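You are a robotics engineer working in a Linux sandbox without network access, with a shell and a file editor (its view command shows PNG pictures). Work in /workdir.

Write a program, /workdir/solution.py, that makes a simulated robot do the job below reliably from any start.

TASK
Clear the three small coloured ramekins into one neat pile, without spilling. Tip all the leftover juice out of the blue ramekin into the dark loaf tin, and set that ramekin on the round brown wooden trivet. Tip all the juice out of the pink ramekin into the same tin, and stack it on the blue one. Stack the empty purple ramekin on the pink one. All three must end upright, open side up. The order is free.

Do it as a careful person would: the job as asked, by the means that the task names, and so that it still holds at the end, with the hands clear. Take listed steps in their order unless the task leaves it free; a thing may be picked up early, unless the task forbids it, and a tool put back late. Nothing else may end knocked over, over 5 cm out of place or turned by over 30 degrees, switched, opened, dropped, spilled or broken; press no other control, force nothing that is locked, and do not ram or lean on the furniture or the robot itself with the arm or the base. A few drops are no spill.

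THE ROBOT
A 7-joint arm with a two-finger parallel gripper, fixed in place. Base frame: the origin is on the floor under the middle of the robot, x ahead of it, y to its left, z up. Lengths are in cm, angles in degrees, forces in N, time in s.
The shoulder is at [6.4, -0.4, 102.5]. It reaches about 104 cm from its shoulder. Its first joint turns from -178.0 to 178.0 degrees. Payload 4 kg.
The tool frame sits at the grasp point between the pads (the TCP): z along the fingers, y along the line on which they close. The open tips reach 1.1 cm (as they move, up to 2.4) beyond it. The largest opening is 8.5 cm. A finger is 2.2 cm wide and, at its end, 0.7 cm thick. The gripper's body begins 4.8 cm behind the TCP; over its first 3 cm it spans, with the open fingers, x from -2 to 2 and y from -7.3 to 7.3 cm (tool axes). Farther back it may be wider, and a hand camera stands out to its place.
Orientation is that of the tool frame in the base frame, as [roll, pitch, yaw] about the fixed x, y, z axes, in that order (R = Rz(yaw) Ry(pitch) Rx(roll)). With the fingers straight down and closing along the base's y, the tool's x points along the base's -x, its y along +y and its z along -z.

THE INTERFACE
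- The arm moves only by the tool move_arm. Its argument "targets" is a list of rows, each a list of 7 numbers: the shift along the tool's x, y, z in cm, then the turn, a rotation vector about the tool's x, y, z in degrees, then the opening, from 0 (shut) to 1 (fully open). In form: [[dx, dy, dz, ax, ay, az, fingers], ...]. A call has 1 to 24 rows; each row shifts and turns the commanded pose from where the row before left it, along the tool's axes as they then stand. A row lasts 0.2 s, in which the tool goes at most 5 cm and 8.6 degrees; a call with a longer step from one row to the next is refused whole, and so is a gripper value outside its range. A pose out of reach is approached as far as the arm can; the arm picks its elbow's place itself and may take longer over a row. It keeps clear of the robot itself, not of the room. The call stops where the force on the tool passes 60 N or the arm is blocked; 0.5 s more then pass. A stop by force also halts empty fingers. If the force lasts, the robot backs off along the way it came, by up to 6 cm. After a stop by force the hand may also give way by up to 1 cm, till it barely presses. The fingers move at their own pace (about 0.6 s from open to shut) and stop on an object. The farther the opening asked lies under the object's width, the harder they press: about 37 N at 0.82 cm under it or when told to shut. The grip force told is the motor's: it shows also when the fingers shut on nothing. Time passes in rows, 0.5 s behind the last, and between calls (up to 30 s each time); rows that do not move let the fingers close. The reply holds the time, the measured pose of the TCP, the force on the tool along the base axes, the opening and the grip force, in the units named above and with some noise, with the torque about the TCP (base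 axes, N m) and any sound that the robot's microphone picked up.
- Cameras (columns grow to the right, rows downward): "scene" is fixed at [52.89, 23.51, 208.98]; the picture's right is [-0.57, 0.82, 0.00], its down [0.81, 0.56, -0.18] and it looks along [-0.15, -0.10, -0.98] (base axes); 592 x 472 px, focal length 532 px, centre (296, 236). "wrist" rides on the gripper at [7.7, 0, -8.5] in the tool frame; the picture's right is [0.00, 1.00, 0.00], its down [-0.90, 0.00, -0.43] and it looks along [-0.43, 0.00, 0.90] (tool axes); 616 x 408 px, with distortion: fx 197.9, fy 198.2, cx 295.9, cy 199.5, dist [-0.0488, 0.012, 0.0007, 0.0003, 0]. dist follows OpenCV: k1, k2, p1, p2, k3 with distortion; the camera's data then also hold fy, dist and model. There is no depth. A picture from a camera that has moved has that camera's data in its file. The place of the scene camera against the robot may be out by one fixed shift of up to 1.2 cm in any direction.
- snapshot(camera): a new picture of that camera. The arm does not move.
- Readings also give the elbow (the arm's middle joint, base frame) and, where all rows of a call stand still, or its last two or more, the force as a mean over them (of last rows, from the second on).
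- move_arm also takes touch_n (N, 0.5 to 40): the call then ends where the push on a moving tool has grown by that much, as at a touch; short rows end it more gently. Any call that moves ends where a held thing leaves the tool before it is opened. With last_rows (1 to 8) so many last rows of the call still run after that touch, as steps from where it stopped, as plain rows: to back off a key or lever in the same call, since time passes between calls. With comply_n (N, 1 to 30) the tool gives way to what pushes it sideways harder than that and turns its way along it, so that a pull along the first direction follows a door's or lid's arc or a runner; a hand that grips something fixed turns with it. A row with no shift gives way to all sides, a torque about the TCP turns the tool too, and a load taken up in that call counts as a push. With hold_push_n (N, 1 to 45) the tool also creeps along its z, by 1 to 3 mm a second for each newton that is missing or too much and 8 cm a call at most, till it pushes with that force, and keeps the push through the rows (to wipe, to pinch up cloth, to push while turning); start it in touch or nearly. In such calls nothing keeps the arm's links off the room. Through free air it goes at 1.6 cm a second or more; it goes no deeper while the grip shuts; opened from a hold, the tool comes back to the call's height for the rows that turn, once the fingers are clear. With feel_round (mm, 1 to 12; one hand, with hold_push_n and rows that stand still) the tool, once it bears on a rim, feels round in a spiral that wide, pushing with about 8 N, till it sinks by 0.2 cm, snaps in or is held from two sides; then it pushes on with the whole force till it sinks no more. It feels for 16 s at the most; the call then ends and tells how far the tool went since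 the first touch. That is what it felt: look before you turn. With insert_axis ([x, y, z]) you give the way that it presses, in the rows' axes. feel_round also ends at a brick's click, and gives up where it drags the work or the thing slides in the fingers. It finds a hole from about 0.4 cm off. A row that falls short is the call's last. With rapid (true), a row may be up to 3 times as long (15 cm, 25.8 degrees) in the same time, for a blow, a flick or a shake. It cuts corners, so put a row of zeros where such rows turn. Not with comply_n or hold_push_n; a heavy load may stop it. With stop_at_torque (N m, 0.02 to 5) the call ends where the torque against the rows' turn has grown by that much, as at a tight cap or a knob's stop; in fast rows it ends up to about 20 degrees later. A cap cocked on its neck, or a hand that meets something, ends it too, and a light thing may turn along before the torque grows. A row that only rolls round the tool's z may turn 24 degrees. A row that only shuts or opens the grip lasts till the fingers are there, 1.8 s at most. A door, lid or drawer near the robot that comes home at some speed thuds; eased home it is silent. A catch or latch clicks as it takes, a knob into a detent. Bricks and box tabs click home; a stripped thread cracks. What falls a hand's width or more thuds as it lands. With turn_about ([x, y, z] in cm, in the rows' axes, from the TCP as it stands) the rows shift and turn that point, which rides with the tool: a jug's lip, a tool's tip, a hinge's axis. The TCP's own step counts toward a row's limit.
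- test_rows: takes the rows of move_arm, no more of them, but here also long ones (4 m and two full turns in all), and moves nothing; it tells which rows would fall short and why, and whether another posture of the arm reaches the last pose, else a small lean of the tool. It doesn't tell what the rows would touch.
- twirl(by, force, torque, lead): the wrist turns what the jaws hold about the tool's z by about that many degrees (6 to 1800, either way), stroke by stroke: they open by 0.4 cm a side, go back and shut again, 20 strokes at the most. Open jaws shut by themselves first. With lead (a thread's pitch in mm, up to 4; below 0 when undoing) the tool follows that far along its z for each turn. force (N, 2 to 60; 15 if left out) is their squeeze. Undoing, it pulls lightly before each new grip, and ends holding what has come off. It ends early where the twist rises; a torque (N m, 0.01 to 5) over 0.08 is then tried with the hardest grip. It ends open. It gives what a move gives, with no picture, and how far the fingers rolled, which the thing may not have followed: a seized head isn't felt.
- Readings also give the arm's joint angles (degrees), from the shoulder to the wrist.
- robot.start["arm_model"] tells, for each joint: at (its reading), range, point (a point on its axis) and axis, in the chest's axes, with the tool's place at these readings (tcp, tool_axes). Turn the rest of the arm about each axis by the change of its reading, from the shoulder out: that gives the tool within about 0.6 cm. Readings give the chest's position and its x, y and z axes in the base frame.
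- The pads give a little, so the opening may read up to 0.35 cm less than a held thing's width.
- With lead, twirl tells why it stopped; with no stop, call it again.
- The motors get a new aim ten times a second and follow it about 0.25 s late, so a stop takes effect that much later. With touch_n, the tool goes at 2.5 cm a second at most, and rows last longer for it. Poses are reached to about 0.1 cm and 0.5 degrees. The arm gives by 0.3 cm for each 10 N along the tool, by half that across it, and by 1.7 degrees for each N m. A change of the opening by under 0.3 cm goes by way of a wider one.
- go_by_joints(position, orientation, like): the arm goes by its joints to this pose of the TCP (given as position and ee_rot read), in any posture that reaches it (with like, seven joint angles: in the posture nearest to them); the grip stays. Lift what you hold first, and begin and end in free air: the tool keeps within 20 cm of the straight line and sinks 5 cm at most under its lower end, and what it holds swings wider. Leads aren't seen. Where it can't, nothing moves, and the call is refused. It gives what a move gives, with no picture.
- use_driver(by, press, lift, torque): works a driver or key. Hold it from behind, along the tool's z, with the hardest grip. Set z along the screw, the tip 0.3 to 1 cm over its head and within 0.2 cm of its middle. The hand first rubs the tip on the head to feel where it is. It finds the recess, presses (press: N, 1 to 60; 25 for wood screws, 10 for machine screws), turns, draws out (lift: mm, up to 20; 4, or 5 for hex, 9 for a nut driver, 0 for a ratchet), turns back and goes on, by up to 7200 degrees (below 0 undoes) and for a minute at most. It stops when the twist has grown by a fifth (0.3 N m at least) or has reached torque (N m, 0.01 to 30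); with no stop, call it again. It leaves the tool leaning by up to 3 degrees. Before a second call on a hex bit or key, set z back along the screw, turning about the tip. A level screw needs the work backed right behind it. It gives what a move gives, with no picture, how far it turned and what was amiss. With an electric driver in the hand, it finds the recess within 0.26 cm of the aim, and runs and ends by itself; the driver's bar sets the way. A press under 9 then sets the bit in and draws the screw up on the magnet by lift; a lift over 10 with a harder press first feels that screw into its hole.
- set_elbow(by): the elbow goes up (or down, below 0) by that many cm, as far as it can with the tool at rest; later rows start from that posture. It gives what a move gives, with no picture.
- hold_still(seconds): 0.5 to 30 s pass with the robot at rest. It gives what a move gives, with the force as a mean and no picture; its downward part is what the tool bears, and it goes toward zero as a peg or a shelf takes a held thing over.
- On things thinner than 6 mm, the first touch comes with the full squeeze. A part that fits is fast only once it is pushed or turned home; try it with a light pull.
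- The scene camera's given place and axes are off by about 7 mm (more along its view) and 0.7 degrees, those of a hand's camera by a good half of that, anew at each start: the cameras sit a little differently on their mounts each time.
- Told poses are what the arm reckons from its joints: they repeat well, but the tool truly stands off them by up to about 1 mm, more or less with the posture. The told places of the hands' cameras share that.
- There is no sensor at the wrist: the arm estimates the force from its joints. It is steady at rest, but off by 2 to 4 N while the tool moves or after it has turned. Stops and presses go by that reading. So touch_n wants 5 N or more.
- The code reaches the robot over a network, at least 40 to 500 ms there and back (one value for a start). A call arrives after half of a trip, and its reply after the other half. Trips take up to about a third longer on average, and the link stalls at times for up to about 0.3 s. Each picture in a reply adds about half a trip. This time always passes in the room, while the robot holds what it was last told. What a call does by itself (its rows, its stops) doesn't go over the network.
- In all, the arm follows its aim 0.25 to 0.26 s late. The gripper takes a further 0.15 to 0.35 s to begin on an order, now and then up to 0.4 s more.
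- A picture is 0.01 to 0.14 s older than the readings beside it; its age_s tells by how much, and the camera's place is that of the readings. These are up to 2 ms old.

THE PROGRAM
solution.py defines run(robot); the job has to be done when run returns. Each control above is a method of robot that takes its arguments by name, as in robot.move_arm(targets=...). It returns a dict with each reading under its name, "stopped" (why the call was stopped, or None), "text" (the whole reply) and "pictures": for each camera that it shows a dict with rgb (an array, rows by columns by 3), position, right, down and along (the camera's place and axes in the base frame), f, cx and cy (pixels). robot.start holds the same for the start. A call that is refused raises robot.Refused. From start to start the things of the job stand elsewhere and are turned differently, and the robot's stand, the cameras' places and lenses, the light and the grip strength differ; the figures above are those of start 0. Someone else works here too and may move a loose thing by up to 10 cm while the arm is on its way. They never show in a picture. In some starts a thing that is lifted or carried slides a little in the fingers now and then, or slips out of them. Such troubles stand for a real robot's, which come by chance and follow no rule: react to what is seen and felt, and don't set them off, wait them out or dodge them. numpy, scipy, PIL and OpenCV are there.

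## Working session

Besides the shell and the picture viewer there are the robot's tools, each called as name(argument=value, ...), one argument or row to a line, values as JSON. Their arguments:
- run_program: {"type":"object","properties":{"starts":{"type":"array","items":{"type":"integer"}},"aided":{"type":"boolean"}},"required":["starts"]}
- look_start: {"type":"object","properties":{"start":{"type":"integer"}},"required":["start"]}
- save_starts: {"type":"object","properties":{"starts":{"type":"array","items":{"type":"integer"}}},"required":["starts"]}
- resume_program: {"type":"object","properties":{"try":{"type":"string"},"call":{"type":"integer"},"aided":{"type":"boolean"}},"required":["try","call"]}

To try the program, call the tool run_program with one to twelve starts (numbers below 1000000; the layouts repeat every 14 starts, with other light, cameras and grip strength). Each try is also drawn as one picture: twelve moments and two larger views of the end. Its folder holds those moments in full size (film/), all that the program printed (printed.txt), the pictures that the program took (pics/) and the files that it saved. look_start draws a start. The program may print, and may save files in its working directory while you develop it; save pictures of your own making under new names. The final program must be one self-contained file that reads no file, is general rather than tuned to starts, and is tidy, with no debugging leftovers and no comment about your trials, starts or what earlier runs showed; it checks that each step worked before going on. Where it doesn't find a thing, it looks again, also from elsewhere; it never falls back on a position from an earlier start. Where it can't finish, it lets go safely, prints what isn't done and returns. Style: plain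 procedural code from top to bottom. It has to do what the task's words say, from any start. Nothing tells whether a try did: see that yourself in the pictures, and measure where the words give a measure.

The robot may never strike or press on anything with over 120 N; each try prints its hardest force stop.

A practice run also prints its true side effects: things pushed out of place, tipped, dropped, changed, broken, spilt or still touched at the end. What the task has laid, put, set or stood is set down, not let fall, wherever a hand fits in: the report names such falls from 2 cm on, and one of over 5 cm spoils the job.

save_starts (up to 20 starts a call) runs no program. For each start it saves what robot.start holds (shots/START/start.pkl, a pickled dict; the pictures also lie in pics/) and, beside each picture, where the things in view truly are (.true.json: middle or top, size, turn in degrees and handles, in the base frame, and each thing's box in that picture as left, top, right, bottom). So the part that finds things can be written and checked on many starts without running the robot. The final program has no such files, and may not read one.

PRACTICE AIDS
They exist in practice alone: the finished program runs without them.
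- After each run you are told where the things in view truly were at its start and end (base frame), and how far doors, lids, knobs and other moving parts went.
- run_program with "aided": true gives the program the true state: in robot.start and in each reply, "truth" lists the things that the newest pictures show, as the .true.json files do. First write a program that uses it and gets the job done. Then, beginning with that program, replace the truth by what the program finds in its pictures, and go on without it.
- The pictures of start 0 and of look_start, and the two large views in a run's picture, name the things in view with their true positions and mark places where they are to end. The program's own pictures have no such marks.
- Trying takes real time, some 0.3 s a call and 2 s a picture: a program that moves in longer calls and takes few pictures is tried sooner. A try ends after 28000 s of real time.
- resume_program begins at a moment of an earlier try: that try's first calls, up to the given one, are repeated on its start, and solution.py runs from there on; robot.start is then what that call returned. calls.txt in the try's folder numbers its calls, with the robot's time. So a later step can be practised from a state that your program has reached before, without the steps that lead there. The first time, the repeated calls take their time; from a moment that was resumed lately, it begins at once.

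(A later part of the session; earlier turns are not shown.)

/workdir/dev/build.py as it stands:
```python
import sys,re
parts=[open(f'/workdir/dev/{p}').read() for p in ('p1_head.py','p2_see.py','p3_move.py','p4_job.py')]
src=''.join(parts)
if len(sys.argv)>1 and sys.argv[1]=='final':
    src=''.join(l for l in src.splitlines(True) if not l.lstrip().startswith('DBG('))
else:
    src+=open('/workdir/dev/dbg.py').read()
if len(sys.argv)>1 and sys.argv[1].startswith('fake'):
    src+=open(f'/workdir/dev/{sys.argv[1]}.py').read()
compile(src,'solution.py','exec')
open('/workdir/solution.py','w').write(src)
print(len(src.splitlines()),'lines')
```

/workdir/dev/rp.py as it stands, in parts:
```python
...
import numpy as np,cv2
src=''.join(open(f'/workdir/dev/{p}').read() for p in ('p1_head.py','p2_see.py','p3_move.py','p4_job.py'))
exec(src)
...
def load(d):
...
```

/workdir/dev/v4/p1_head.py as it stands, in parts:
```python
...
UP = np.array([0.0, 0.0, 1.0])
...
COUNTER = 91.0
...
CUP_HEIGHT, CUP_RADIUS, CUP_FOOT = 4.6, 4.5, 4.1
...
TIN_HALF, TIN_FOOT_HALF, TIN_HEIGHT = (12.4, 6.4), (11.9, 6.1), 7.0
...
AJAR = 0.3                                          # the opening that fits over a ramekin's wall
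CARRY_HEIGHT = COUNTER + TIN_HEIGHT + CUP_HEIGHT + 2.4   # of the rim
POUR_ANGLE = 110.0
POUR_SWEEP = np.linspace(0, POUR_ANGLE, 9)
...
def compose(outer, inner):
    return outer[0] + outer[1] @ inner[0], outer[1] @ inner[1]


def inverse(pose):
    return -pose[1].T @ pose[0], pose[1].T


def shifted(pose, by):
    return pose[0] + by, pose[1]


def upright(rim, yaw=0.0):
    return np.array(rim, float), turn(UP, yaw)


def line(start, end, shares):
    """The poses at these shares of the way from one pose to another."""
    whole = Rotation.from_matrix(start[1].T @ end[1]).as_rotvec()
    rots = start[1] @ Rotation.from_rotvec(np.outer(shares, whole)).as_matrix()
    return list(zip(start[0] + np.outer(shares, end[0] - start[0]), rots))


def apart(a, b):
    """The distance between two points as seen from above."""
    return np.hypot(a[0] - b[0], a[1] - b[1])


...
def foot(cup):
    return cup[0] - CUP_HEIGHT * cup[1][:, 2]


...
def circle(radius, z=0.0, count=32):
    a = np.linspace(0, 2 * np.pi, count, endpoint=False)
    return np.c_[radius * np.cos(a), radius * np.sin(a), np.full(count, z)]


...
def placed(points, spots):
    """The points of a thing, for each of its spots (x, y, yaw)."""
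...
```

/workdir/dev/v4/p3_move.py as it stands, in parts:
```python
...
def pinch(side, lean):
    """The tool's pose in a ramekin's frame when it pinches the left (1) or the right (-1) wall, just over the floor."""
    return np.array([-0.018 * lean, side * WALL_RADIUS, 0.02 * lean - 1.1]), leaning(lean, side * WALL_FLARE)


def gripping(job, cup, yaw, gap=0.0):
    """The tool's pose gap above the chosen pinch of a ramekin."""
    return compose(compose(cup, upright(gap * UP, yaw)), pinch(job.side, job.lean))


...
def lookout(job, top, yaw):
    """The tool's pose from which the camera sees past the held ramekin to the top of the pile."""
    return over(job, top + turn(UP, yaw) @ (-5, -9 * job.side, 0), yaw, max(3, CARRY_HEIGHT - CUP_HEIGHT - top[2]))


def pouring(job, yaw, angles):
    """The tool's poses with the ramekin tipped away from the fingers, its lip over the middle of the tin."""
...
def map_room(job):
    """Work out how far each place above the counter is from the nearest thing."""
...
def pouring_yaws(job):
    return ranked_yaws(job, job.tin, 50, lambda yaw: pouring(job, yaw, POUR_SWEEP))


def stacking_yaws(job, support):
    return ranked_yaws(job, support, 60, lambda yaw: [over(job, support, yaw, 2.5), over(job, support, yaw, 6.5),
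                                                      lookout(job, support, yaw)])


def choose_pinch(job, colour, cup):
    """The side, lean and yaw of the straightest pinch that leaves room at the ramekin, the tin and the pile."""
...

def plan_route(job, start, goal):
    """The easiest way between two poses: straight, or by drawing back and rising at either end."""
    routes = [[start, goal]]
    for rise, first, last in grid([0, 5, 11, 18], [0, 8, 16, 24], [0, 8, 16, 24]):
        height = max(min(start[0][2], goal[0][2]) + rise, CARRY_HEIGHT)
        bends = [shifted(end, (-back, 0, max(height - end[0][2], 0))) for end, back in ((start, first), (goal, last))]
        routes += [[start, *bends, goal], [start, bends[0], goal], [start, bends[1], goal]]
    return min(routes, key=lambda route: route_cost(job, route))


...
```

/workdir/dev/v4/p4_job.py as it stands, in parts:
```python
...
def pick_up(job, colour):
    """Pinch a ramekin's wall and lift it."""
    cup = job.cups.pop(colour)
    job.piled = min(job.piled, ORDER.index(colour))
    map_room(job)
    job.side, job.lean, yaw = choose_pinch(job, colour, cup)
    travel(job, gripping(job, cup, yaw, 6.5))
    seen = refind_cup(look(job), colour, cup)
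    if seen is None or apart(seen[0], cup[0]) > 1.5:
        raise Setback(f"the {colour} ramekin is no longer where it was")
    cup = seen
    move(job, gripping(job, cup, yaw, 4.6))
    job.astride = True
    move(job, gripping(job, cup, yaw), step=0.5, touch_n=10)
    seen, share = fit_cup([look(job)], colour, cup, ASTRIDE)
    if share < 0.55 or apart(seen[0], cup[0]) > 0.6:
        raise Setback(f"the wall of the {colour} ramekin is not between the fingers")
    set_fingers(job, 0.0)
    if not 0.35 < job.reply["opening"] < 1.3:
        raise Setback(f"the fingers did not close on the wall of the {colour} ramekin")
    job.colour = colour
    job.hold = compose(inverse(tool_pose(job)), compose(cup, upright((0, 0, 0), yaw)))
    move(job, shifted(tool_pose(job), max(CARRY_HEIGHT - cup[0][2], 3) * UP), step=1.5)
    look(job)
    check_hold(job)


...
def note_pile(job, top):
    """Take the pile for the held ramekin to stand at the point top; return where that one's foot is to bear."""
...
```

run_program(
  starts=[402,403,404,405,406,407,408,409,410,411,412,413],
)

```text
start 402: the program ran to its end; ended at 231 s after 128 calls; force stops 0; side effects: none; picture: runs/024_start402/film.png
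truly, at the start (base frame, cm): ramekin middle [59.4, 4.7, 93.3], turned 31.0 degrees; loaf tin middle [47.9, 31.5, 94.5], turned 3.0 degrees; wood slice trivet top [58.0, -32.0, 92.8], turned -90.0 degrees; ramekin middle [43.1, 2.0, 93.3], turned 46.0 degrees; ramekin middle [57.4, -10.8, 93.3], turned 131.0 degrees; orange bottle cap middle [79.3, 12.3, 108.5], turned 178.0 degrees
truly, at the end (base frame, cm): ramekin middle [58.0, -32.5, 95.1], turned 4.0 degrees; loaf tin middle [47.9, 31.5, 94.5], turned 3.0 degrees; ramekin middle [58.2, -32.6, 99.7], turned 48.0 degrees; ramekin middle [58.2, -32.6, 104.3], turned 151.0 degrees; lid middle [75.3, -13.5, 114.1], turned -152.0 degrees; orange bottle cap middle [79.3, 12.3, 108.5], turned 178.0 degrees; cream carton middle [75.3, -13.5, 102.6], turned -152.0 degrees; orange bottle cap middle [84.0, 18.3, 108.5], turned -128.0 degrees; small milk bottle middle [79.3, 12.3, 100.0], turned 178.0 degrees; small milk bottle middle [84.0, 18.3, 100.0], turned -128.0 degrees; wood slice trivet middle [58.0, -32.0, 91.9], turned -90.0 degrees
truly, parts that move: blender speed dial turns from 0 (shut) to 170 (open) degrees: 0 at the start, 0 to 0 on the way, 0 at the end
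Done: the juice is in the tin and the three ramekins are piled on the trivet.

start 403: the program ran to its end; ended at 274 s after 125 calls; force stops 0; side effects: none; picture: runs/024_start403/film.png
truly, at the start (base frame, cm): ramekin middle [70.6, 7.1, 93.3], turned -11.0 degrees; loaf tin middle [48.4, 30.6, 94.5], turned 171.0 degrees; wood slice trivet top [53.0, -27.0, 92.8], turned -90.0 degrees; ramekin middle [58.4, -11.0, 93.3], turned -166.0 degrees; ramekin middle [44.3, -5.9, 93.3], turned -18.0 degrees; lid middle [70.3, -8.5, 114.1], turned -152.0 degrees; orange bottle cap middle [74.3, 17.3, 108.5], turned 178.0 degrees; cream carton middle [70.3, -8.5, 102.6], turned -152.0 degrees
truly, at the end (base frame, cm): ramekin middle [53.1, -27.6, 95.1], turned -128.0 degrees; loaf tin middle [48.4, 30.6, 94.5], turned 171.0 degrees; ramekin middle [53.3, -27.6, 99.7], turned 175.0 degrees; ramekin middle [53.1, -27.6, 104.3], turned -26.0 degrees; lid middle [70.3, -8.5, 114.1], turned -152.0 degrees; cream carton middle [70.3, -8.5, 102.6], turned -152.0 degrees; orange bottle cap middle [74.3, 17.3, 108.5], turned 178.0 degrees; orange bottle cap middle [79.0, 23.3, 108.5], turned -128.0 degrees; small milk bottle middle [74.3, 17.3, 100.0], turned 178.0 degrees; blender speed dial middle [89.1, -22.4, 101.2], turned to 0.0 degrees (shut 0.0, open 170.0); small milk bottle middle [79.0, 23.3, 100.0], turned -128.0 degrees; wood slice trivet middle [53.0, -27.0, 91.9], turned -90.0 degrees
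truly, parts that move: blender speed dial turns from 0 (shut) to 170 (open) degrees: 0 at the start, 0 to 0 on the way, 0 at the end
Done: the juice is in the tin and the three ramekins are piled on the trivet.

start 404: the program ran to its end; ended at 270 s after 128 calls; force stops 0; side effects: none; picture: runs/024_start404/film.png
truly, at the start (base frame, cm): ramekin middle [61.0, 4.1, 93.3], turned 160.0 degrees; loaf tin middle [55.9, 28.0, 94.5], turned -101.0 degrees; wood slice trivet top [58.0, -32.0, 92.8], turned -90.0 degrees; ramekin middle [48.5, -15.5, 93.3], turned 109.0 degrees; ramekin middle [60.8, -12.1, 93.3], turned -75.0 degrees; lid middle [75.3, -13.5, 114.1], turned -152.0 degrees; wood slice trivet middle [58.0, -32.0, 91.9], turned -90.0 degrees; cream carton middle [75.3, -13.5, 102.6], turned -152.0 degrees
truly, at the end (base frame, cm): ramekin middle [58.3, -32.7, 95.1], turned 154.0 degrees; loaf tin middle [55.9, 28.0, 94.5], turned -101.0 degrees; ramekin middle [58.6, -32.8, 99.7], turned 125.0 degrees; ramekin middle [58.8, -32.9, 104.3], turned -74.0 degrees; lid middle [75.3, -13.5, 114.1], turned -152.0 degrees; orange bottle cap middle [79.3, 12.3, 108.5], turned 178.0 degrees; cream carton middle [75.3, -13.5, 102.6], turned -152.0 degrees; orange bottle cap middle [84.0, 18.3, 108.5], turned -128.0 degrees; small milk bottle middle [79.3, 12.3, 100.0], turned 178.0 degrees; small milk bottle middle [84.0, 18.3, 100.0], turned -128.0 degrees; wood slice trivet middle [58.0, -32.0, 91.9], turned -90.0 degrees
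truly, parts that move: blender speed dial turns from 0 (shut) to 170 (open) degrees: 0 at the start, 0 to 0 on the way, 0 at the end
Done: the juice is in the tin and the three ramekins are piled on the trivet.

start 405: the program ran to its end; ended at 275 s after 149 calls; force stops 0; side effects: spilled 5 ml or g; something was spilt; picture: runs/024_start405/film.png
truly, at the start (base frame, cm): ramekin middle [75.8, 1.3, 93.3], turned 32.0 degrees; loaf tin middle [54.6, 18.7, 94.5], turned -90.0 degrees; wood slice trivet top [58.0, -32.0, 92.8], turned -90.0 degrees; ramekin middle [53.6, -0.9, 93.3], turned 92.0 degrees; ramekin middle [45.8, -13.2, 93.3], turned 58.0 degrees; lid middle [75.3, -13.5, 114.1], turned -152.0 degrees; wood slice trivet middle [58.0, -32.0, 91.9], turned -90.0 degrees; cream carton middle [75.3, -13.5, 102.6], turned -152.0 degrees
truly, at the end (base frame, cm): ramekin middle [58.1, -32.3, 95.1], turned -84.0 degrees; loaf tin middle [54.6, 18.7, 94.5], turned -90.0 degrees; ramekin middle [58.1, -32.1, 99.7], turned 38.0 degrees; ramekin middle [58.1, -32.0, 104.3], turned 84.0 degrees; lid middle [75.3, -13.5, 114.1], turned -152.0 degrees; orange bottle cap middle [79.3, 12.3, 108.5], turned 178.0 degrees; cream carton middle [75.3, -13.5, 102.6], turned -152.0 degrees; orange bottle cap middle [84.0, 18.4, 108.5], turned -128.0 degrees; small milk bottle middle [79.3, 12.3, 100.0], turned 178.0 degrees; small milk bottle middle [84.0, 18.4, 100.0], turned -128.0 degrees; wood slice trivet middle [58.0, -32.0, 91.9], turned -90.0 degrees
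truly, parts that move: blender speed dial turns from 0 (shut) to 170 (open) degrees: 0 at the start, 0 to 0 on the way, 0 at the end
Setback: the blue ramekin slipped out of the fingers.
Done: the juice is in the tin and the three ramekins are piled on the trivet.

start 406: the program ran to its end; ended at 247 s after 127 calls; force stops 0; side effects: none; picture: runs/024_start406/film.png
truly, at the start (base frame, cm): ramekin middle [71.0, -2.7, 93.3], turned 6.0 degrees; loaf tin middle [43.0, 41.7, 94.5], turned 29.0 degrees; wood slice trivet top [53.0, -32.0, 92.8], turned -90.0 degrees; ramekin middle [39.6, 4.7, 93.3], turned 154.0 degrees; ramekin middle [51.4, -11.2, 93.3], turned -146.0 degrees; lid middle [70.3, -13.5, 114.1], turned -152.0 degrees; cream carton middle [70.3, -13.5, 102.6], turned -152.0 degrees; wood slice trivet middle [53.0, -32.0, 91.9], turned -90.0 degrees
truly, at the end (base frame, cm): ramekin middle [53.0, -32.4, 95.1], turned -55.0 degrees; loaf tin middle [43.0, 41.7, 94.5], turned 29.0 degrees; ramekin middle [53.1, -32.4, 99.7], turned 111.0 degrees; ramekin middle [53.1, -32.4, 104.3], turned -145.0 degrees; lid middle [70.3, -13.5, 114.1], turned -152.0 degrees; orange bottle cap middle [74.3, 12.3, 108.5], turned 178.0 degrees; cream carton middle [70.3, -13.5, 102.6], turned -152.0 degrees; orange bottle cap middle [79.0, 18.3, 108.5], turned -128.0 degrees; small milk bottle middle [74.3, 12.3, 100.0], turned 178.0 degrees; small milk bottle middle [79.0, 18.3, 100.0], turned -128.0 degrees; blender speed dial middle [89.1, -27.4, 101.2], turned to 0.0 degrees (shut 0.0, open 170.0); orange bottle cap middle [85.8, 17.1, 94.1], turned -165.0 degrees
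truly, parts that move: blender speed dial turns from 0 (shut) to 170 (open) degrees: 0 at the start, 0 to 0 on the way, 0 at the end
Done: the juice is in the tin and the three ramekins are piled on the trivet.

start 407: the program ran to its end; ended at 264 s after 149 calls; force stops 0; side effects: spilled 5 ml or g; something was spilt; picture: runs/024_start407/film.png
truly, at the start (base frame, cm): ramekin middle [71.0, 0.5, 93.3], turned -169.0 degrees; loaf tin middle [64.0, 20.0, 94.5], turned 16.0 degrees; wood slice trivet top [63.0, -32.0, 92.8], turned -90.0 degrees; ramekin middle [52.2, 3.7, 93.3], turned -88.0 degrees; ramekin middle [57.7, -15.3, 93.3], turned 107.0 degrees; lid middle [80.3, -13.5, 114.1], turned -152.0 degrees
truly, at the end (base frame, cm): ramekin middle [63.3, -32.5, 95.1], turned 166.0 degrees; loaf tin middle [64.0, 20.0, 94.5], turned 16.0 degrees; ramekin middle [63.3, -32.5, 99.7], turned -143.0 degrees; ramekin middle [63.5, -32.4, 104.3], turned 94.0 degrees; lid middle [80.3, -13.5, 114.1], turned -152.0 degrees; cream carton middle [80.3, -13.5, 102.6], turned -152.0 degrees; orange bottle cap middle [84.3, 12.3, 108.5], turned 178.0 degrees; orange bottle cap middle [89.0, 18.3, 108.5], turned -128.0 degrees; small milk bottle middle [84.3, 12.3, 100.0], turned 178.0 degrees; small milk bottle middle [89.0, 18.3, 100.0], turned -128.0 degrees; wood slice trivet middle [63.0, -32.0, 91.9], turned -90.0 degrees
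truly, parts that move: blender speed dial turns from 0 (shut) to 170 (open) degrees: 0 at the start, 0 to 0 on the way, 0 at the end
Setback: the pink ramekin slipped out of the fingers.
Done: the juice is in the tin and the three ramekins are piled on the trivet.

start 408: the program ran to its end; ended at 285 s after 143 calls; force stops 0; side effects: none; picture: runs/024_start408/film.png
truly, at the start (base frame, cm): ramekin middle [63.3, -17.6, 93.3], turned 74.0 degrees; loaf tin middle [45.3, 37.7, 94.5], turned 86.0 degrees; wood slice trivet top [58.0, -37.0, 92.8], turned -90.0 degrees; ramekin middle [45.3, 11.6, 93.3], turned -37.0 degrees; ramekin middle [58.3, -1.4, 93.3], turned -17.0 degrees
truly, at the end (base frame, cm): ramekin middle [58.4, -37.4, 95.1], turned 35.0 degrees; loaf tin middle [45.3, 37.7, 94.5], turned 86.0 degrees; ramekin middle [58.6, -37.4, 99.7], turned -52.0 degrees; ramekin middle [58.8, -37.4, 104.3], turned -38.0 degrees; lid middle [75.3, -18.5, 114.1], turned -152.0 degrees; orange bottle cap middle [79.3, 7.3, 108.5], turned 178.0 degrees; cream carton middle [75.3, -18.5, 102.6], turned -152.0 degrees; orange bottle cap middle [84.0, 13.3, 108.5], turned -128.0 degrees; small milk bottle middle [79.3, 7.3, 100.0], turned 178.0 degrees; small milk bottle middle [84.0, 13.3, 100.0], turned -128.0 degrees
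truly, parts that move: blender speed dial turns from 0 (shut) to 170 (open) degrees: 0 at the start, 0 to 0 on the way, 0 at the end
Setback: the purple ramekin is no longer where it was.
Done: the juice is in the tin and the three ramekins are piled on the trivet.

start 409: the program ran to its end; ended at 231 s after 127 calls; force stops 0; side effects: none; picture: runs/024_start409/film.png
truly, at the start (base frame, cm): ramekin middle [66.2, -2.6, 93.3], turned -167.0 degrees; loaf tin middle [43.2, 28.9, 94.5], turned -35.0 degrees; wood slice trivet top [53.0, -37.0, 92.8], turned -90.0 degrees; ramekin middle [42.1, -6.2, 93.3], turned 111.0 degrees; ramekin middle [44.9, -20.0, 93.3], turned -85.0 degrees; lid middle [70.3, -18.5, 114.1], turned -152.0 degrees; wood slice trivet middle [53.0, -37.0, 91.9], turned -90.0 degrees; cream carton middle [70.3, -18.5, 102.6], turned -152.0 degrees
truly, at the end (base frame, cm): ramekin middle [53.0, -37.3, 95.1], turned 97.0 degrees; loaf tin middle [43.2, 28.9, 94.5], turned -35.0 degrees; wood slice trivet top [53.0, -37.0, 92.8], turned -90.0 degrees; ramekin middle [53.1, -37.3, 99.7], turned 102.0 degrees; ramekin middle [53.2, -37.2, 104.3], turned -56.0 degrees; lid middle [70.3, -18.5, 114.1], turned -152.0 degrees; orange bottle cap middle [74.3, 7.3, 108.5], turned 178.0 degrees; orange bottle cap middle [79.0, 13.4, 108.5], turned -128.0 degrees; cream carton middle [70.3, -18.5, 102.6], turned -152.0 degrees; small milk bottle middle [74.3, 7.3, 100.0], turned 178.0 degrees; small milk bottle middle [79.0, 13.4, 100.0], turned -128.0 degrees; orange bottle cap middle [85.8, 12.2, 94.1], turned -165.0 degrees
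truly, parts that move: blender speed dial turns from 0 (shut) to 170 (open) degrees: 0 at the start, 0 to 0 on the way, 0 at the end
Done: the juice is in the tin and the three ramekins are piled on the trivet.

start 410: the program ran to its end; ended at 285 s after 128 calls; force stops 0; side effects: none; picture: runs/024_start410/film.png
truly, at the start (base frame, cm): ramekin middle [69.4, -7.1, 93.3], turned -86.0 degrees; loaf tin middle [66.0, 32.7, 94.5], turned 162.0 degrees; wood slice trivet top [63.0, -27.0, 92.8], turned -90.0 degrees; ramekin middle [47.9, 9.6, 93.3], turned -154.0 degrees; ramekin middle [52.6, -7.9, 93.3], turned 174.0 degrees
truly, at the end (base frame, cm): ramekin middle [63.4, -27.0, 95.1], turned -104.0 degrees; loaf tin middle [66.0, 32.7, 94.5], turned 162.0 degrees; ramekin middle [63.5, -27.0, 99.7], turned 138.0 degrees; ramekin middle [63.4, -26.9, 104.3], turned -169.0 degrees; lid middle [80.3, -8.5, 114.1], turned -152.0 degrees; cream carton middle [80.3, -8.5, 102.6], turned -152.0 degrees; orange bottle cap middle [84.3, 17.3, 108.5], turned 178.0 degrees; small milk bottle middle [84.3, 17.3, 100.0], turned 178.0 degrees; orange bottle cap middle [89.0, 23.4, 108.5], turned -128.0 degrees; wood slice trivet middle [63.0, -27.0, 91.9], turned -90.0 degrees
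truly, parts that move: blender speed dial turns from 0 (shut) to 170 (open) degrees: 0 at the start, 0 to 0 on the way, 0 at the end; blender rotor turns from 0 (shut) to 180 (open) degrees: -0 at the start, -0 to -0 on the way, -0 at the end
Done: the juice is in the tin and the three ramekins are piled on the trivet.

start 411: the program ran to its end; ended at 237 s after 125 calls; force stops 0; side effects: none; picture: runs/024_start411/film.png
truly, at the start (base frame, cm): ramekin middle [60.4, 7.6, 93.3], turned 60.0 degrees; loaf tin middle [52.5, 30.7, 94.5], turned 39.0 degrees; wood slice trivet top [53.0, -27.0, 92.8], turned -90.0 degrees; ramekin middle [47.1, 3.3, 93.3], turned -107.0 degrees; ramekin middle [55.8, -10.0, 93.3], turned -115.0 degrees; orange bottle cap middle [74.3, 17.3, 108.5], turned 178.0 degrees; orange bottle cap middle [79.0, 23.3, 108.5], turned -128.0 degrees; small milk bottle middle [74.3, 17.3, 100.0], turned 178.0 degrees; lid middle [70.3, -8.5, 114.1], turned -152.0 degrees
truly, at the end (base frame, cm): ramekin middle [53.0, -27.6, 95.1], turned 1.0 degrees; loaf tin middle [52.5, 30.7, 94.5], turned 39.0 degrees; ramekin middle [53.1, -27.8, 99.7], turned -143.0 degrees; ramekin middle [53.0, -27.8, 104.3], turned -172.0 degrees; lid middle [70.3, -8.5, 114.1], turned -152.0 degrees; cream carton middle [70.3, -8.5, 102.6], turned -152.0 degrees; orange bottle cap middle [74.3, 17.3, 108.5], turned 178.0 degrees; orange bottle cap middle [79.0, 23.3, 108.5], turned -128.0 degrees; small milk bottle middle [74.3, 17.3, 100.0], turned 178.0 degrees; blender speed dial middle [89.1, -22.4, 101.2], turned to 0.0 degrees (shut 0.0, open 170.0); small milk bottle middle [79.0, 23.3, 100.0], turned -128.0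 degrees; wood slice trivet middle [53.0, -27.0, 91.9], turned -90.0 degrees
truly, parts that move: blender speed dial turns from 0 (shut) to 170 (open) degrees: 0 at the start, 0 to 0 on the way, 0 at the end
Done: the juice is in the tin and the three ramekins are piled on the trivet.

start 412: the program ran to its end; ended at 268 s after 145 calls; force stops 0; side effects: none; picture: runs/024_start412/film.png
truly, at the start (base frame, cm): ramekin middle [68.2, -1.5, 93.3], turned 177.0 degrees; loaf tin middle [52.7, 17.5, 94.5], turned -13.0 degrees; wood slice trivet top [63.0, -32.0, 92.8], turned -90.0 degrees; ramekin middle [51.7, 0.4, 93.3], turned -151.0 degrees; ramekin middle [68.4, -15.5, 93.3], turned 63.0 degrees; orange bottle cap middle [84.3, 12.3, 108.5], turned 178.0 degrees
truly, at the end (base frame, cm): ramekin middle [63.3, -32.3, 95.1], turned 170.0 degrees; loaf tin middle [52.7, 17.5, 94.5], turned -13.0 degrees; ramekin middle [63.2, -32.3, 99.7], turned -170.0 degrees; ramekin middle [63.1, -32.3, 104.3], turned 33.0 degrees; lid middle [80.3, -13.5, 114.1], turned -152.0 degrees; cream carton middle [80.3, -13.5, 102.6], turned -152.0 degrees; orange bottle cap middle [84.3, 12.3, 108.5], turned 178.0 degrees; orange bottle cap middle [89.0, 18.3, 108.5], turned -128.0 degrees; small milk bottle middle [84.3, 12.3, 100.0], turned 178.0 degrees; small milk bottle middle [89.0, 18.3, 100.0], turned -128.0 degrees; wood slice trivet middle [63.0, -32.0, 91.9], turned -90.0 degrees
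truly, parts that move: blender speed dial turns from 0 (shut) to 170 (open) degrees: 0 at the start, 0 to 0 on the way, 0 at the end
Setback: the hand did not get where it was sent (stopped in row 7: the force on the tool changed by as much as was asked; the commanded pose now lies on the row's line, as far along as the tool got).
Done: the juice is in the tin and the three ramekins are piled on the trivet.

start 413: the program ran to its end; ended at 247 s after 125 calls; force stops 0; side effects: none; picture: runs/024_start413/film.png
truly, at the start (base frame, cm): ramekin middle [70.4, -4.9, 93.3], turned 166.0 degrees; loaf tin middle [44.9, 21.7, 94.5], turned 161.0 degrees; wood slice trivet top [53.0, -37.0, 92.8], turned -90.0 degrees; ramekin middle [43.5, -14.6, 93.3], turned 9.0 degrees; ramekin middle [38.2, -33.9, 93.3], turned -105.0 degrees; wood slice trivet middle [53.0, -37.0, 91.9], turned -90.0 degrees
truly, at the end (base frame, cm): ramekin middle [53.0, -37.5, 95.1], turned 57.0 degrees; loaf tin middle [44.9, 21.7, 94.5], turned 161.0 degrees; wood slice trivet top [53.0, -37.0, 92.8], turned -90.0 degrees; ramekin middle [53.0, -37.7, 99.7], turned -3.0 degrees; ramekin middle [53.2, -37.8, 104.3], turned -59.0 degrees; lid middle [70.3, -18.5, 114.1], turned -152.0 degrees; orange bottle cap middle [74.3, 7.3, 108.5], turned 178.0 degrees; orange bottle cap middle [79.0, 13.3, 108.5], turned -128.0 degrees; cream carton middle [70.3, -18.5, 102.6], turned -152.0 degrees; small milk bottle middle [74.3, 7.3, 100.0], turned 178.0 degrees; small milk bottle middle [79.0, 13.3, 100.0], turned -128.0 degrees; orange bottle cap middle [85.8, 12.1, 94.1], turned -165.0 degrees
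truly, parts that move: blender speed dial turns from 0 (shut) to 170 (open) degrees: 0 at the start, 0 to 0 on the way, 0 at the end; blender rotor turns from 0 (shut) to 180 (open) degrees: -0 at the start, -0 to -0 on the way, -0 at the end
Done: the juice is in the tin and the three ramekins are piled on the trivet.
```

```bash
cd /workdir; for s in 405 407 412; do echo == $s; awk '{printf "%s:%s:%s ", $1,$2,substr($4,1,4)}' runs/024_start$s/calls.txt | cut -c1-1300; echo; ls runs/024_start$s/film | tr '\n' ' '; ls runs/024_start$s/pics | grep -c png; done; ls runs/024_start405/pics | head -8; grep -l "slipped out" runs/*/printed.txt | tr '\n' ' '
```

```text
== 405
1:8.5:go_b 2:9.5:move 3:9.6:snap 4:10.9:move 5:11.0:snap 6:12.5:move 7:12.6:snap 8:15.5:move 9:15.6:snap 10:16.8:move 11:16.9:snap 12:18.4:move 13:18.5:snap 14:35.5:move 15:35.6:snap 16:36.7:move 17:39.6:move 18:39.7:snap 19:41.4:move 20:43.6:move 21:45.2:move 22:49.2:move 23:51.0:move 24:55.8:move 25:57.8:go_b 26:59.3:move 27:59.4:snap 28:60.7:move 29:60.8:snap 30:62.3:move 31:62.4:snap 32:65.4:move 33:65.7:snap 34:67.0:move 35:67.1:snap 36:68.6:move 37:68.7:snap 38:84.7:move 39:84.8:snap 40:86.0:move 41:88.8:move 42:88.9:snap 43:90.5:move 44:92.7:move 45:92.8:snap 46:93.5:test 47:97.6:move 48:98.6:move 49:98.7:snap 50:103.5:move 51:108.9:move 52:113.3:move 53:113.5:snap 54:115.0:move 55:120.1:move 56:120.2:snap 57:123.0:move 58:123.1:snap 59:124.6:move 60:126.6:move 61:126.7:snap 62:128.4:move 63:130.7:move 64:130.8:snap 65:135.3:move 66:136.9:move 67:137.0:snap 68:138.2:move 69:138.3:snap 70:139.8:move 71:139.9:snap 72:142.8:move 73:142.9:snap 74:144.2:move 75:144.3:snap 76:145.8:move 77:145.9:snap 78:162.6:move 79:162.7:snap 80:163.9:move 81:166.8:move 82:166.9:snap 83:168.5:move 84:170.7:move 85:170.8:snap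 86:171.0:test 87:174.2:move 88:175.2:move 89:175.3:snap 90:179.7:move 91:185.1:move 92:189.7:move 93:189.8:snap 94:192.1:move 95:197.1:move 96:197.2:snap 97:199.9:move 98:

00_0s.png 01_15s.png 02_49s.png 03_62s.png 04_90s.png 05_104s.png 06_127s.png 07_143s.png 08_185s.png 09_208s.png 10_251s.png 11_275s.png 59
== 407
1:8.9:go_b 2:9.9:move 3:9.9:snap 4:11.2:move 5:11.3:snap 6:12.8:move 7:12.9:snap 8:15.9:move 9:16.0:snap 10:17.3:move 11:17.4:snap 12:18.8:move 13:18.9:snap 14:36.7:move 15:36.8:snap 16:37.9:move 17:40.8:move 18:40.9:snap 19:42.4:move 20:44.6:move 21:44.6:snap 22:45.0:test 23:48.1:move 24:49.7:move 25:49.7:snap 26:54.1:move 27:59.5:move 28:63.9:move 29:63.9:snap 30:66.3:move 31:71.5:move 32:71.5:snap 33:74.3:move 34:74.4:snap 35:75.7:move 36:77.5:move 37:77.5:snap 38:79.4:move 39:81.6:move 40:81.7:snap 41:83.4:move 42:87.2:move 43:88.7:move 44:88.8:snap 45:90.0:move 46:90.1:snap 47:91.5:move 48:91.6:snap 49:94.5:move 50:94.5:snap 51:95.8:move 52:95.9:snap 53:97.3:move 54:97.4:snap 55:113.3:move 56:113.4:snap 57:114.5:move 58:117.4:move 59:117.5:snap 60:118.9:move 61:121.5:move 62:122.9:move 63:125.1:move 64:127.7:move 65:129.4:move 66:129.4:snap 67:130.7:move 68:130.8:snap 69:132.2:move 70:132.3:snap 71:135.1:move 72:135.2:snap 73:136.4:move 74:136.5:snap 75:138.0:move 76:138.1:snap 77:152.1:move 78:152.2:snap 79:153.3:move 80:156.2:move 81:156.2:snap 82:157.8:move 83:160.0:move 84:160.1:snap 85:160.3:test 86:161.6:move 87:163.9:move 88:165.5:move 89:165.5:snap 90:169.9:move 91:175.3:move 92:179.7:move 93:179.7:snap 94:182.2:move 95:186.7:move 96:186.8:snap 97:189.3:move 98:189.3

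00_0s.png 01_16s.png 02_48s.png 03_59s.png 04_77s.png 05_89s.png 06_122s.png 07_136s.png 08_170s.png 09_189s.png 10_238s.png 11_264s.png 59
== 412
1:8.6:go_b 2:9.6:move 3:9.7:snap 4:11.0:move 5:11.1:snap 6:12.6:move 7:12.7:snap 8:15.6:move 9:15.8:snap 10:17.3:move 11:17.4:snap 12:18.9:move 13:19.0:snap 14:36.0:move 15:36.1:snap 16:37.2:move 17:40.1:move 18:40.2:snap 19:41.8:move 20:44.0:move 21:44.1:snap 22:44.4:test 23:47.3:move 24:48.3:move 25:48.5:snap 26:52.9:move 27:58.3:move 28:62.8:move 29:62.9:snap 30:69.1:move 31:69.2:snap 32:71.8:move 33:71.9:snap 34:73.3:move 35:75.6:move 36:75.8:snap 37:77.5:move 38:79.7:move 39:79.9:snap 40:84.5:move 41:86.1:move 42:86.3:snap 43:87.6:move 44:87.7:snap 45:89.2:move 46:89.3:snap 47:92.2:move 48:92.3:snap 49:93.6:move 50:93.7:snap 51:95.2:move 52:95.3:snap 53:110.8:move 54:110.9:snap 55:112.0:move 56:114.9:move 57:115.0:snap 58:116.8:move 59:119.0:move 60:119.1:snap 61:119.3:test 62:122.2:move 63:123.2:move 64:123.3:snap 65:127.7:move 66:133.2:move 67:137.7:move 68:137.8:snap 69:139.8:move 70:144.8:move 71:145.0:snap 72:147.9:move 73:148.0:snap 74:149.4:move 75:151.6:move 76:151.7:snap 77:153.8:move 78:156.0:move 79:156.1:snap 80:158.1:move 81:161.7:move 82:163.4:move 83:163.6:snap 84:164.8:move 85:164.9:snap 86:166.4:move 87:166.5:snap 88:169.4:move 89:169.6:snap 90:170.9:move 91:171.0:snap 92:172.4:move 93:172.6:snap 94:188.0:move 95:188.1:snap 96:189.2:move 97:191.2:move 98:192

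00_0s.png 01_16s.png 02_47s.png 03_58s.png 04_76s.png 05_111s.png 06_123s.png 07_154s.png 08_172s.png 09_199s.png 10_243s.png 11_268s.png 58
000_scene.json
000_scene.png
000_wrist.json
000_wrist.png
004_wrist.json
004_wrist.png
006_wrist.json
006_wrist.png
runs/007_start41/printed.txt runs/008_start47/printed.txt runs/008_start48/printed.txt runs/008_start50/printed.txt runs/010_start65/printed.txt runs/011_start115/printed.txt runs/011_start119/printed.txt runs/011_start122/printed.txt runs/012_start122/printed.txt runs/012_start50/printed.txt runs/017_start116/printed.txt runs/017_start56/printed.txt runs/018_start116/printed.txt runs/018_start52/printed.txt runs/019_start210/printed.txt runs/019_start213/printed.txt runs/020_start317/printed.txt runs/024_start405/printed.txt runs/024_start407/printed.txt 
```

```bash
cd /workdir/dev && python3 - <<'E'
p=open('p1_head.py').read()
old="CARRY_HEIGHT = COUNTER + TIN_HEIGHT + CUP_HEIGHT + 2.4   # of the rim\n"
new=("LOW_CARRY = COUNTER + 2 * CUP_HEIGHT + 1.2          # the rim of a ramekin that passes over the others\n"
     "HIGH_CARRY = COUNTER + TIN_HEIGHT + CUP_HEIGHT + 2.4   # and of one that passes over the tin\n")
assert old in p; open('p1_head.py','w').write(p.replace(old,new))
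p=open('p3_move.py').read().replace('CARRY_HEIGHT','HIGH_CARRY')
old=p[p.index('def plan_route('):p.index('    for rise, first, last')]
new='''def plan_route(job, start, goal):
    """The easiest way between two poses: straight, climbing on the way, or by drawing back and rising at either end."""
    routes = [[start, goal]]
    routes += [[start, shifted(bend, max(HIGH_CARRY - bend[0][2], 0) * UP), goal]
               for bend in line(start, goal, (0.15, 0.3, 0.45, 0.6, 0.75))]
'''
open('p3_move.py','w').write(p.replace(old,new))
p=open('p4_job.py').read().replace('max(CARRY_HEIGHT - cup[0][2], 3)','max(LOW_CARRY - cup[0][2], 3)').replace('CARRY_HEIGHT','HIGH_CARRY')
p=p.replace('"""Pinch a ramekin\'s wall and lift it."""','"""Pinch a ramekin\'s wall and lift it, no higher than it takes to pass over the others."""')
open('p4_job.py','w').write(p)
E
cat > t32.py <<'E'
from rp import *
import re, multiprocessing as mp
num=lambda s:[float(x) for x in re.findall(r'-?\d+\.?\d*',s)]
def one(d):
    L=open(d+'/log.txt').read().splitlines(); maps=pickle.load(open(d+'/log.pkl','rb')); k=-1; out=[]; done=set()
    for l in L:
        if not l.startswith('survey'): continue
        k+=1; colour=l.split()[1]
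        if colour=='None' or colour in done: continue
        done.add(colour); v=num(l)
        job=SimpleNamespace(tin=np.array(v[:3]),trivet=np.array(v[3:6]),clutter=maps[k]['map'].astype(float),full={'blue','pink'},hold=None,colour=colour,
            cups={c:upright(num(s)[:3]) for c,s in re.findall(r'(blue|pink|purple): \((\[[^\]]*\])',l)})
        cup=job.cups.pop(colour); map_room(job); job.side,job.lean,yaw=choose_pinch(job,colour,cup)
        job.hold=inverse(pinch(job.side,job.lean)); start=shifted(gripping(job,cup,yaw),(LOW_CARRY-cup[0][2])*UP)
        if colour!='purple': goal=pouring(job,pouring_yaws(job)[0][1],[0])[0]
        else:
            s=note_pile(job,job.trivet); goal=lookout(job,s,stacking_yaws(job,s)[0][1])
        r=plan_route(job,start,goal); P=sum((line(a,b,np.linspace(0,1,40)) for a,b in zip(r,r[1:])),[])
        tin=placed(np.r_[[(x,s*6.5,98) for x in np.arange(-12.5,12.6,.5) for s in(-1,1)],[(s*12.5,y,98) for y in np.arange(-6.5,6.6,.5) for s in(-1,1)]],job.tin)[0]
        def gap(pts):
            g=9
            for p in P:
                c=compose(p,job.hold); h=np.maximum(apart(pts.T,c[0])-4.3,0); z=np.maximum(foot(c)[2]-pts[:,2],0); g=min(g,np.hypot(h,z).min())
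            return g
        cups=np.vstack([c[0]+circle(4.5) for c in job.cups.values()])
        out.append(f"{d[-3:]} {colour[:4]} legs {[(round(apart(a[0],b[0])),round(float(b[0][2]-a[0][2]),1)) for a,b in zip(r,r[1:])]} tin {gap(tin):.1f} cups {gap(cups):.1f} clutter {gap(job.clutter):.1f}")
    return out
with mp.Pool(2) as pool: print('\n'.join(sum(pool.map(one,sorted(glob.glob('../runs/020*')+glob.glob('../runs/019_start223'))),[])))
E
python3 t32.py
```

```text
223 blue legs [(16, 11.0), (24, -8.0)] tin 2.3 cups 8.7 clutter 1.8
223 pink legs [(3, 4.7), (16, -1.7)] tin 1.4 cups 5.9 clutter 2.4
223 purp legs [(28, 8.2), (8, 0.0)] tin 9.0 cups 3.0 clutter 9.0
308 blue legs [(8, 4.7), (47, -1.7)] tin 1.8 cups 9.0 clutter 1.4
308 pink legs [(24, 4.7), (16, -1.7)] tin 1.8 cups 9.0 clutter 1.0
308 purp legs [(0, 11.0), (29, -2.8)] tin 9.0 cups 3.2 clutter 9.0
309 blue legs [(0, 5.0), (29, 0.0), (8, -2.0)] tin 1.8 cups 8.0 clutter 0.0
309 pink legs [(0, 4.5), (26, -1.5)] tin 1.8 cups 9.0 clutter 1.5
309 purp legs [(8, 5.0), (24, 3.2)] tin 9.0 cups 2.1 clutter 9.0
310 blue legs [(19, 4.7), (44, -1.7)] tin 2.1 cups 3.2 clutter 2.0
310 pink legs [(9, 4.7), (21, -1.7)] tin 2.0 cups 9.0 clutter 2.6
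310 purp legs [(43, 11.0), (0, -2.8)] tin 9.0 cups 1.9 clutter 3.3
311 blue legs [(25, 4.7), (17, -1.7)] tin 1.8 cups 9.0 clutter 1.7
311 pink legs [(23, 4.7), (16, -1.7)] tin 1.8 cups 5.5 clutter 1.4
311 purp legs [(26, 8.2), (8, 0.0)] tin 9.0 cups 2.1 clutter 9.0
312 blue legs [(33, 4.2), (11, -1.2)] tin 1.8 cups 8.1 clutter 1.9
312 pink legs [(20, 18.0), (24, -15.0)] tin 1.8 cups 9.0 clutter 0.0
312 purp legs [(28, 8.2), (8, 0.0)] tin 9.0 cups 2.7 clutter 9.0
313 blue legs [(13, 4.7), (16, -1.7)] tin 1.8 cups 5.4 clutter 2.3
313 pink legs [(10, 4.7), (22, -1.7)] tin 1.8 cups 7.2 clutter 1.9
313 purp legs [(8, 11.0), (23, -2.8)] tin 9.0 cups 3.3 clutter 5.4
314 blue legs [(4, 4.7), (21, -1.7)] tin 1.8 cups 5.4 clutter 1.9
314 pink legs [(0, 4.6), (22, 0.0), (0, -1.6)] tin 1.8 cups 9.0 clutter 2.4
314 purp legs [(0, 11.0), (24, -2.8)] tin 9.0 cups 3.2 clutter 2.6
315 blue legs [(23, 4.7), (15, -1.7)] tin 1.8 cups 9.0 clutter 1.8
315 pink legs [(30, 4.7), (10, -1.7)] tin 1.8 cups 9.0 clutter 1.9
315 purp legs [(2, 4.7), (11, 3.5)] tin 9.0 cups 1.8 clutter 9.0
316 blue legs [(0, 4.7), (22, 0.0), (0, -1.7)] tin 1.8 cups 6.6 clutter 1.3
316 pink legs [(22, 4.7), (15, -1.7)] tin 1.8 cups 6.8 clutter 1.4
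316 purp legs [(0, 11.0), (30, -2.8)] tin 9.0 cups 3.2 clutter 2.8
317 blue legs [(8, 4.6), (37, 0.0), (0, -1.6)] tin 1.8 cups 6.2 clutter 1.8
317 pink legs [(7, 4.7), (16, -1.7)] tin 1.8 cups 9.0 clutter 1.9
317 purp legs [(0, 5.0), (22, 3.2)] tin 9.0 cups 1.8 clutter 9.0
318 blue legs [(20, 4.7), (13, -1.7)] tin 1.8 cups 7.0 clutter 2.7
318 pink legs [(20, 4.7), (14, -1.7)] tin 1.8 cups 9.0 clutter 2.1
318 purp legs [(0, 11.0), (31, -2.8)] tin 9.0 cups 3.1 clutter 8.9
319 blue legs [(8, 4.7), (33, 0.0), (0, -1.7)] tin 1.8 cups 9.0 clutter 2.5
319 pink legs [(8, 4.7), (42, 0.0), (0, -1.7)] tin 2.1 cups 4.4 clutter 1.5
319 purp legs [(4, 4.7), (23, 3.5)] tin 9.0 cups 1.7 clutter 9.0
```

```bash
cd /workdir/dev && python3 - <<'E'
import re
s=open('t32.py').read()
s=s.replace("        out.append(f","        if gap(job.clutter)<0.5:\n            for n,p in list(enumerate(P))[::6]:\n                c=compose(p,job.hold); pts=job.clutter; m=(apart(pts.T,c[0])<4.8)&(pts[:,2]>foot(c)[2]-.5)\n                if m.any(): out.append(f'   {n}/{len(P)} foot {foot(c)} n={m.sum()} {pts[m].min(0)} {pts[m].max(0)} tin {job.tin}')\n        out.append(f")
s=s.replace("sorted(glob.glob('../runs/020*')+glob.glob('../runs/019_start223'))","['../runs/020_start309','../runs/020_start312']")
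exec(s)
E
```

```text
   0/120 foot [71.73  0.4  96.8 ] n=4 [72.81  4.46 98.31] [73.19  4.65 98.31] tin [64.38 19.62 15.  ]
   6/120 foot [71.73  0.4  97.57] n=4 [72.81  4.46 98.31] [73.19  4.65 98.31] tin [64.38 19.62 15.  ]
   12/120 foot [71.73  0.4  98.34] n=4 [72.81  4.46 98.31] [73.19  4.65 98.31] tin [64.38 19.62 15.  ]
309 blue legs [(0, 5.0), (29, 0.0), (8, -2.0)] tin 1.8 cups 8.0 clutter 0.0
309 pink legs [(0, 4.5), (26, -1.5)] tin 1.8 cups 9.0 clutter 1.5
309 purp legs [(8, 5.0), (24, 3.2)] tin 9.0 cups 2.1 clutter 9.0
312 blue legs [(33, 4.2), (11, -1.2)] tin 1.8 cups 8.1 clutter 1.9
   0/80 foot [48.02  9.54 96.8 ] n=9 [45.44 13.28 98.56] [46.38 13.95 99.56] tin [ 65.75  32.25 162.  ]
   6/80 foot [47.47 12.54 99.57] n=4 [45.44 13.28 99.56] [46.   13.47 99.56] tin [ 65.75  32.25 162.  ]
312 pink legs [(20, 18.0), (24, -15.0)] tin 1.8 cups 9.0 clutter 0.0
312 purp legs [(28, 8.2), (8, 0.0)] tin 9.0 cups 2.7 clutter 9.0
```

```bash
cd /workdir && python3 dev/build.py
```

```text
995 lines
```

run_program(
  starts=[317,405,407,412],
  aided=true,
)

```text
start 317: the program ran to its end; ended at 241 s after 125 calls; force stops 0; side effects: none; picture: runs/025_start317/film.png
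truly, at the start (base frame, cm): ramekin middle [73.2, 0.2, 93.3], turned 93.0 degrees; loaf tin middle [43.8, 25.0, 94.5], turned -153.0 degrees; wood slice trivet top [53.0, -32.0, 92.8], turned -90.0 degrees; ramekin middle [47.4, 6.3, 93.3], turned 90.0 degrees; ramekin middle [40.7, -17.1, 93.3], turned -92.0 degrees; orange bottle cap middle [74.3, 12.3, 108.5], turned 178.0 degrees; lid middle [70.3, -13.5, 114.1], turned -152.0 degrees
truly, at the end (base frame, cm): ramekin middle [52.9, -32.1, 95.1], turned -20.0 degrees; loaf tin middle [43.8, 25.0, 94.5], turned -153.0 degrees; ramekin middle [52.9, -32.2, 99.7], turned 76.0 degrees; ramekin middle [52.9, -32.2, 104.3], turned -81.0 degrees; lid middle [70.3, -13.5, 114.1], turned -152.0 degrees; orange bottle cap middle [74.3, 12.3, 108.5], turned 178.0 degrees; cream carton middle [70.3, -13.5, 102.6], turned -152.0 degrees; orange bottle cap middle [79.0, 18.3, 108.5], turned -128.0 degrees; small milk bottle middle [74.3, 12.3, 100.0], turned 178.0 degrees; small milk bottle middle [79.0, 18.3, 100.0], turned -128.0 degrees; blender speed dial middle [89.1, -27.4, 101.2], turned to 0.0 degrees (shut 0.0, open 170.0); orange bottle cap middle [85.8, 17.1, 94.1], turned -165.0 degrees
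truly, parts that move: blender speed dial turns from 0 (shut) to 170 (open) degrees: 0 at the start, 0 to 0 on the way, 0 at the end
Done: the juice is in the tin and the three ramekins are piled on the trivet.

start 405: the program ran to its end; ended at 237 s after 127 calls; force stops 0; side effects: none; picture: runs/025_start405/film.png
truly, at the start (base frame, cm): ramekin middle [75.8, 1.3, 93.3], turned 32.0 degrees; loaf tin middle [54.6, 18.7, 94.5], turned -90.0 degrees; wood slice trivet top [58.0, -32.0, 92.8], turned -90.0 degrees; ramekin middle [53.6, -0.9, 93.3], turned 92.0 degrees; ramekin middle [45.8, -13.2, 93.3], turned 58.0 degrees; lid middle [75.3, -13.5, 114.1], turned -152.0 degrees; wood slice trivet middle [58.0, -32.0, 91.9], turned -90.0 degrees; cream carton middle [75.3, -13.5, 102.6], turned -152.0 degrees
truly, at the end (base frame, cm): ramekin middle [58.2, -32.2, 95.1], turned -60.0 degrees; loaf tin middle [54.6, 18.7, 94.5], turned -90.0 degrees; ramekin middle [58.2, -32.1, 99.7], turned 35.0 degrees; ramekin middle [58.4, -32.0, 104.3], turned 83.0 degrees; lid middle [75.3, -13.5, 114.1], turned -152.0 degrees; orange bottle cap middle [79.3, 12.3, 108.5], turned 178.0 degrees; cream carton middle [75.3, -13.5, 102.6], turned -152.0 degrees; orange bottle cap middle [84.0, 18.4, 108.5], turned -128.0 degrees; small milk bottle middle [79.3, 12.3, 100.0], turned 178.0 degrees; small milk bottle middle [84.0, 18.4, 100.0], turned -128.0 degrees; wood slice trivet middle [58.0, -32.0, 91.9], turned -90.0 degrees
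truly, parts that move: blender speed dial turns from 0 (shut) to 170 (open) degrees: 0 at the start, 0 to 0 on the way, 0 at the end
Done: the juice is in the tin and the three ramekins are piled on the trivet.

start 407: the program ran to its end; ended at 240 s after 130 calls; force stops 0; side effects: none; picture: runs/025_start407/film.png
truly, at the start (base frame, cm): ramekin middle [71.0, 0.5, 93.3], turned -169.0 degrees; loaf tin middle [64.0, 20.0, 94.5], turned 16.0 degrees; wood slice trivet top [63.0, -32.0, 92.8], turned -90.0 degrees; ramekin middle [52.2, 3.7, 93.3], turned -88.0 degrees; ramekin middle [57.7, -15.3, 93.3], turned 107.0 degrees; lid middle [80.3, -13.5, 114.1], turned -152.0 degrees
truly, at the end (base frame, cm): ramekin middle [63.3, -32.3, 95.1], turned 147.0 degrees; loaf tin middle [64.0, 20.0, 94.5], turned 16.0 degrees; ramekin middle [63.5, -32.2, 99.7], turned -109.0 degrees; ramekin middle [63.7, -32.1, 104.3], turned 97.0 degrees; lid middle [80.3, -13.5, 114.1], turned -152.0 degrees; cream carton middle [80.3, -13.5, 102.6], turned -152.0 degrees; orange bottle cap middle [84.3, 12.3, 108.5], turned 178.0 degrees; orange bottle cap middle [89.0, 18.3, 108.5], turned -128.0 degrees; small milk bottle middle [84.3, 12.3, 100.0], turned 178.0 degrees; small milk bottle middle [89.0, 18.3, 100.0], turned -128.0 degrees; wood slice trivet middle [63.0, -32.0, 91.9], turned -90.0 degrees
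truly, parts that move: blender speed dial turns from 0 (shut) to 170 (open) degrees: 0 at the start, 0 to 0 on the way, 0 at the end
Done: the juice is in the tin and the three ramekins are piled on the trivet.

start 412: the program ran to its end; ended at 271 s after 142 calls; force stops 0; side effects: none; picture: runs/025_start412/film.png
truly, at the start (base frame, cm): ramekin middle [68.2, -1.5, 93.3], turned 177.0 degrees; loaf tin middle [52.7, 17.5, 94.5], turned -13.0 degrees; wood slice trivet top [63.0, -32.0, 92.8], turned -90.0 degrees; ramekin middle [51.7, 0.4, 93.3], turned -151.0 degrees; ramekin middle [68.4, -15.5, 93.3], turned 63.0 degrees; orange bottle cap middle [84.3, 12.3, 108.5], turned 178.0 degrees
truly, at the end (base frame, cm): ramekin middle [63.1, -32.4, 95.1], turned 170.0 degrees; loaf tin middle [52.7, 17.5, 94.5], turned -13.0 degrees; ramekin middle [63.0, -32.3, 99.7], turned -170.0 degrees; ramekin middle [63.1, -32.4, 104.3], turned 48.0 degrees; lid middle [80.3, -13.5, 114.1], turned -152.0 degrees; cream carton middle [80.3, -13.5, 102.6], turned -152.0 degrees; orange bottle cap middle [84.3, 12.3, 108.5], turned 178.0 degrees; orange bottle cap middle [89.0, 18.3, 108.5], turned -128.0 degrees; small milk bottle middle [84.3, 12.3, 100.0], turned 178.0 degrees; small milk bottle middle [89.0, 18.3, 100.0], turned -128.0 degrees; wood slice trivet middle [63.0, -32.0, 91.9], turned -90.0 degrees
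truly, parts that move: blender speed dial turns from 0 (shut) to 170 (open) degrees: 0 at the start, 0 to 0 on the way, 0 at the end
Setback: the purple ramekin is no longer where it was.
Done: the juice is in the tin and the three ramekins are piled on the trivet.
```

```bash
cd /workdir && python3 dev/st.py 025 | cut -c1-330; grep -h "^gap" runs/025*/log.txt | sed 's/[()]//g' | awk '{print $2}' | sort -n | head -5 | tr '\n' ' '
```

```text
025_start317 T241 el 132.0 |q| [ 50  45  31 126  88 104  81] q4min 46.0 q6min 58.0 tin 0.77 tv 0.72 |bl+1 L6 y80 c6.5 p0.7 ts1.00 |pi+1 L0 y-21 c4.0 p0.9 ts1.00 |pu+1 L0 y-26 c2.7 first-0.7
025_start405 T237 el 130.0 |q| [ 80  50  32 116  91 103  70] q4min 35.0 q6min 54.0 tin 0.84 tv 0.73 |bl+1 L6 y71 c8.5 p0.6 ts0.93 |pi-1 L0 y-1 c4.4 p0.7 ts0.97 |pu+1 L0 y-18 c4.6
025_start407 T240 el 121.0 |q| [ 37  64  46 101  78  96  44] q4min 32.0 q6min 41.0 tin 0.8 tv 0.76 |bl+1 L6 y40 c5.9 first0.4 p1.2 ts1.00 foot[-0.05, 0.03, 0.37] |pi+1 L6 y25 c6.3 p0.8 ts1.00 |pu+1 L18 y-17 c2.0
025_start412 T271 el 131.0 |q| [ 38  47  26 116  89  98  67] q4min 36.0 q6min 50.0 tin 0.65 tv 0.75 |bl+1 L6 y-2 c3.1 p0.8 ts0.96 |pi+1 L6 y20 c6.1 p0.7 ts0.99 |pu+1 L18 y16 c2.9 SB:in is no longer where it was |pu+1 L18 y-9 c2.4
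-0.11 -0.05 0.03 0.06 0.08 
```

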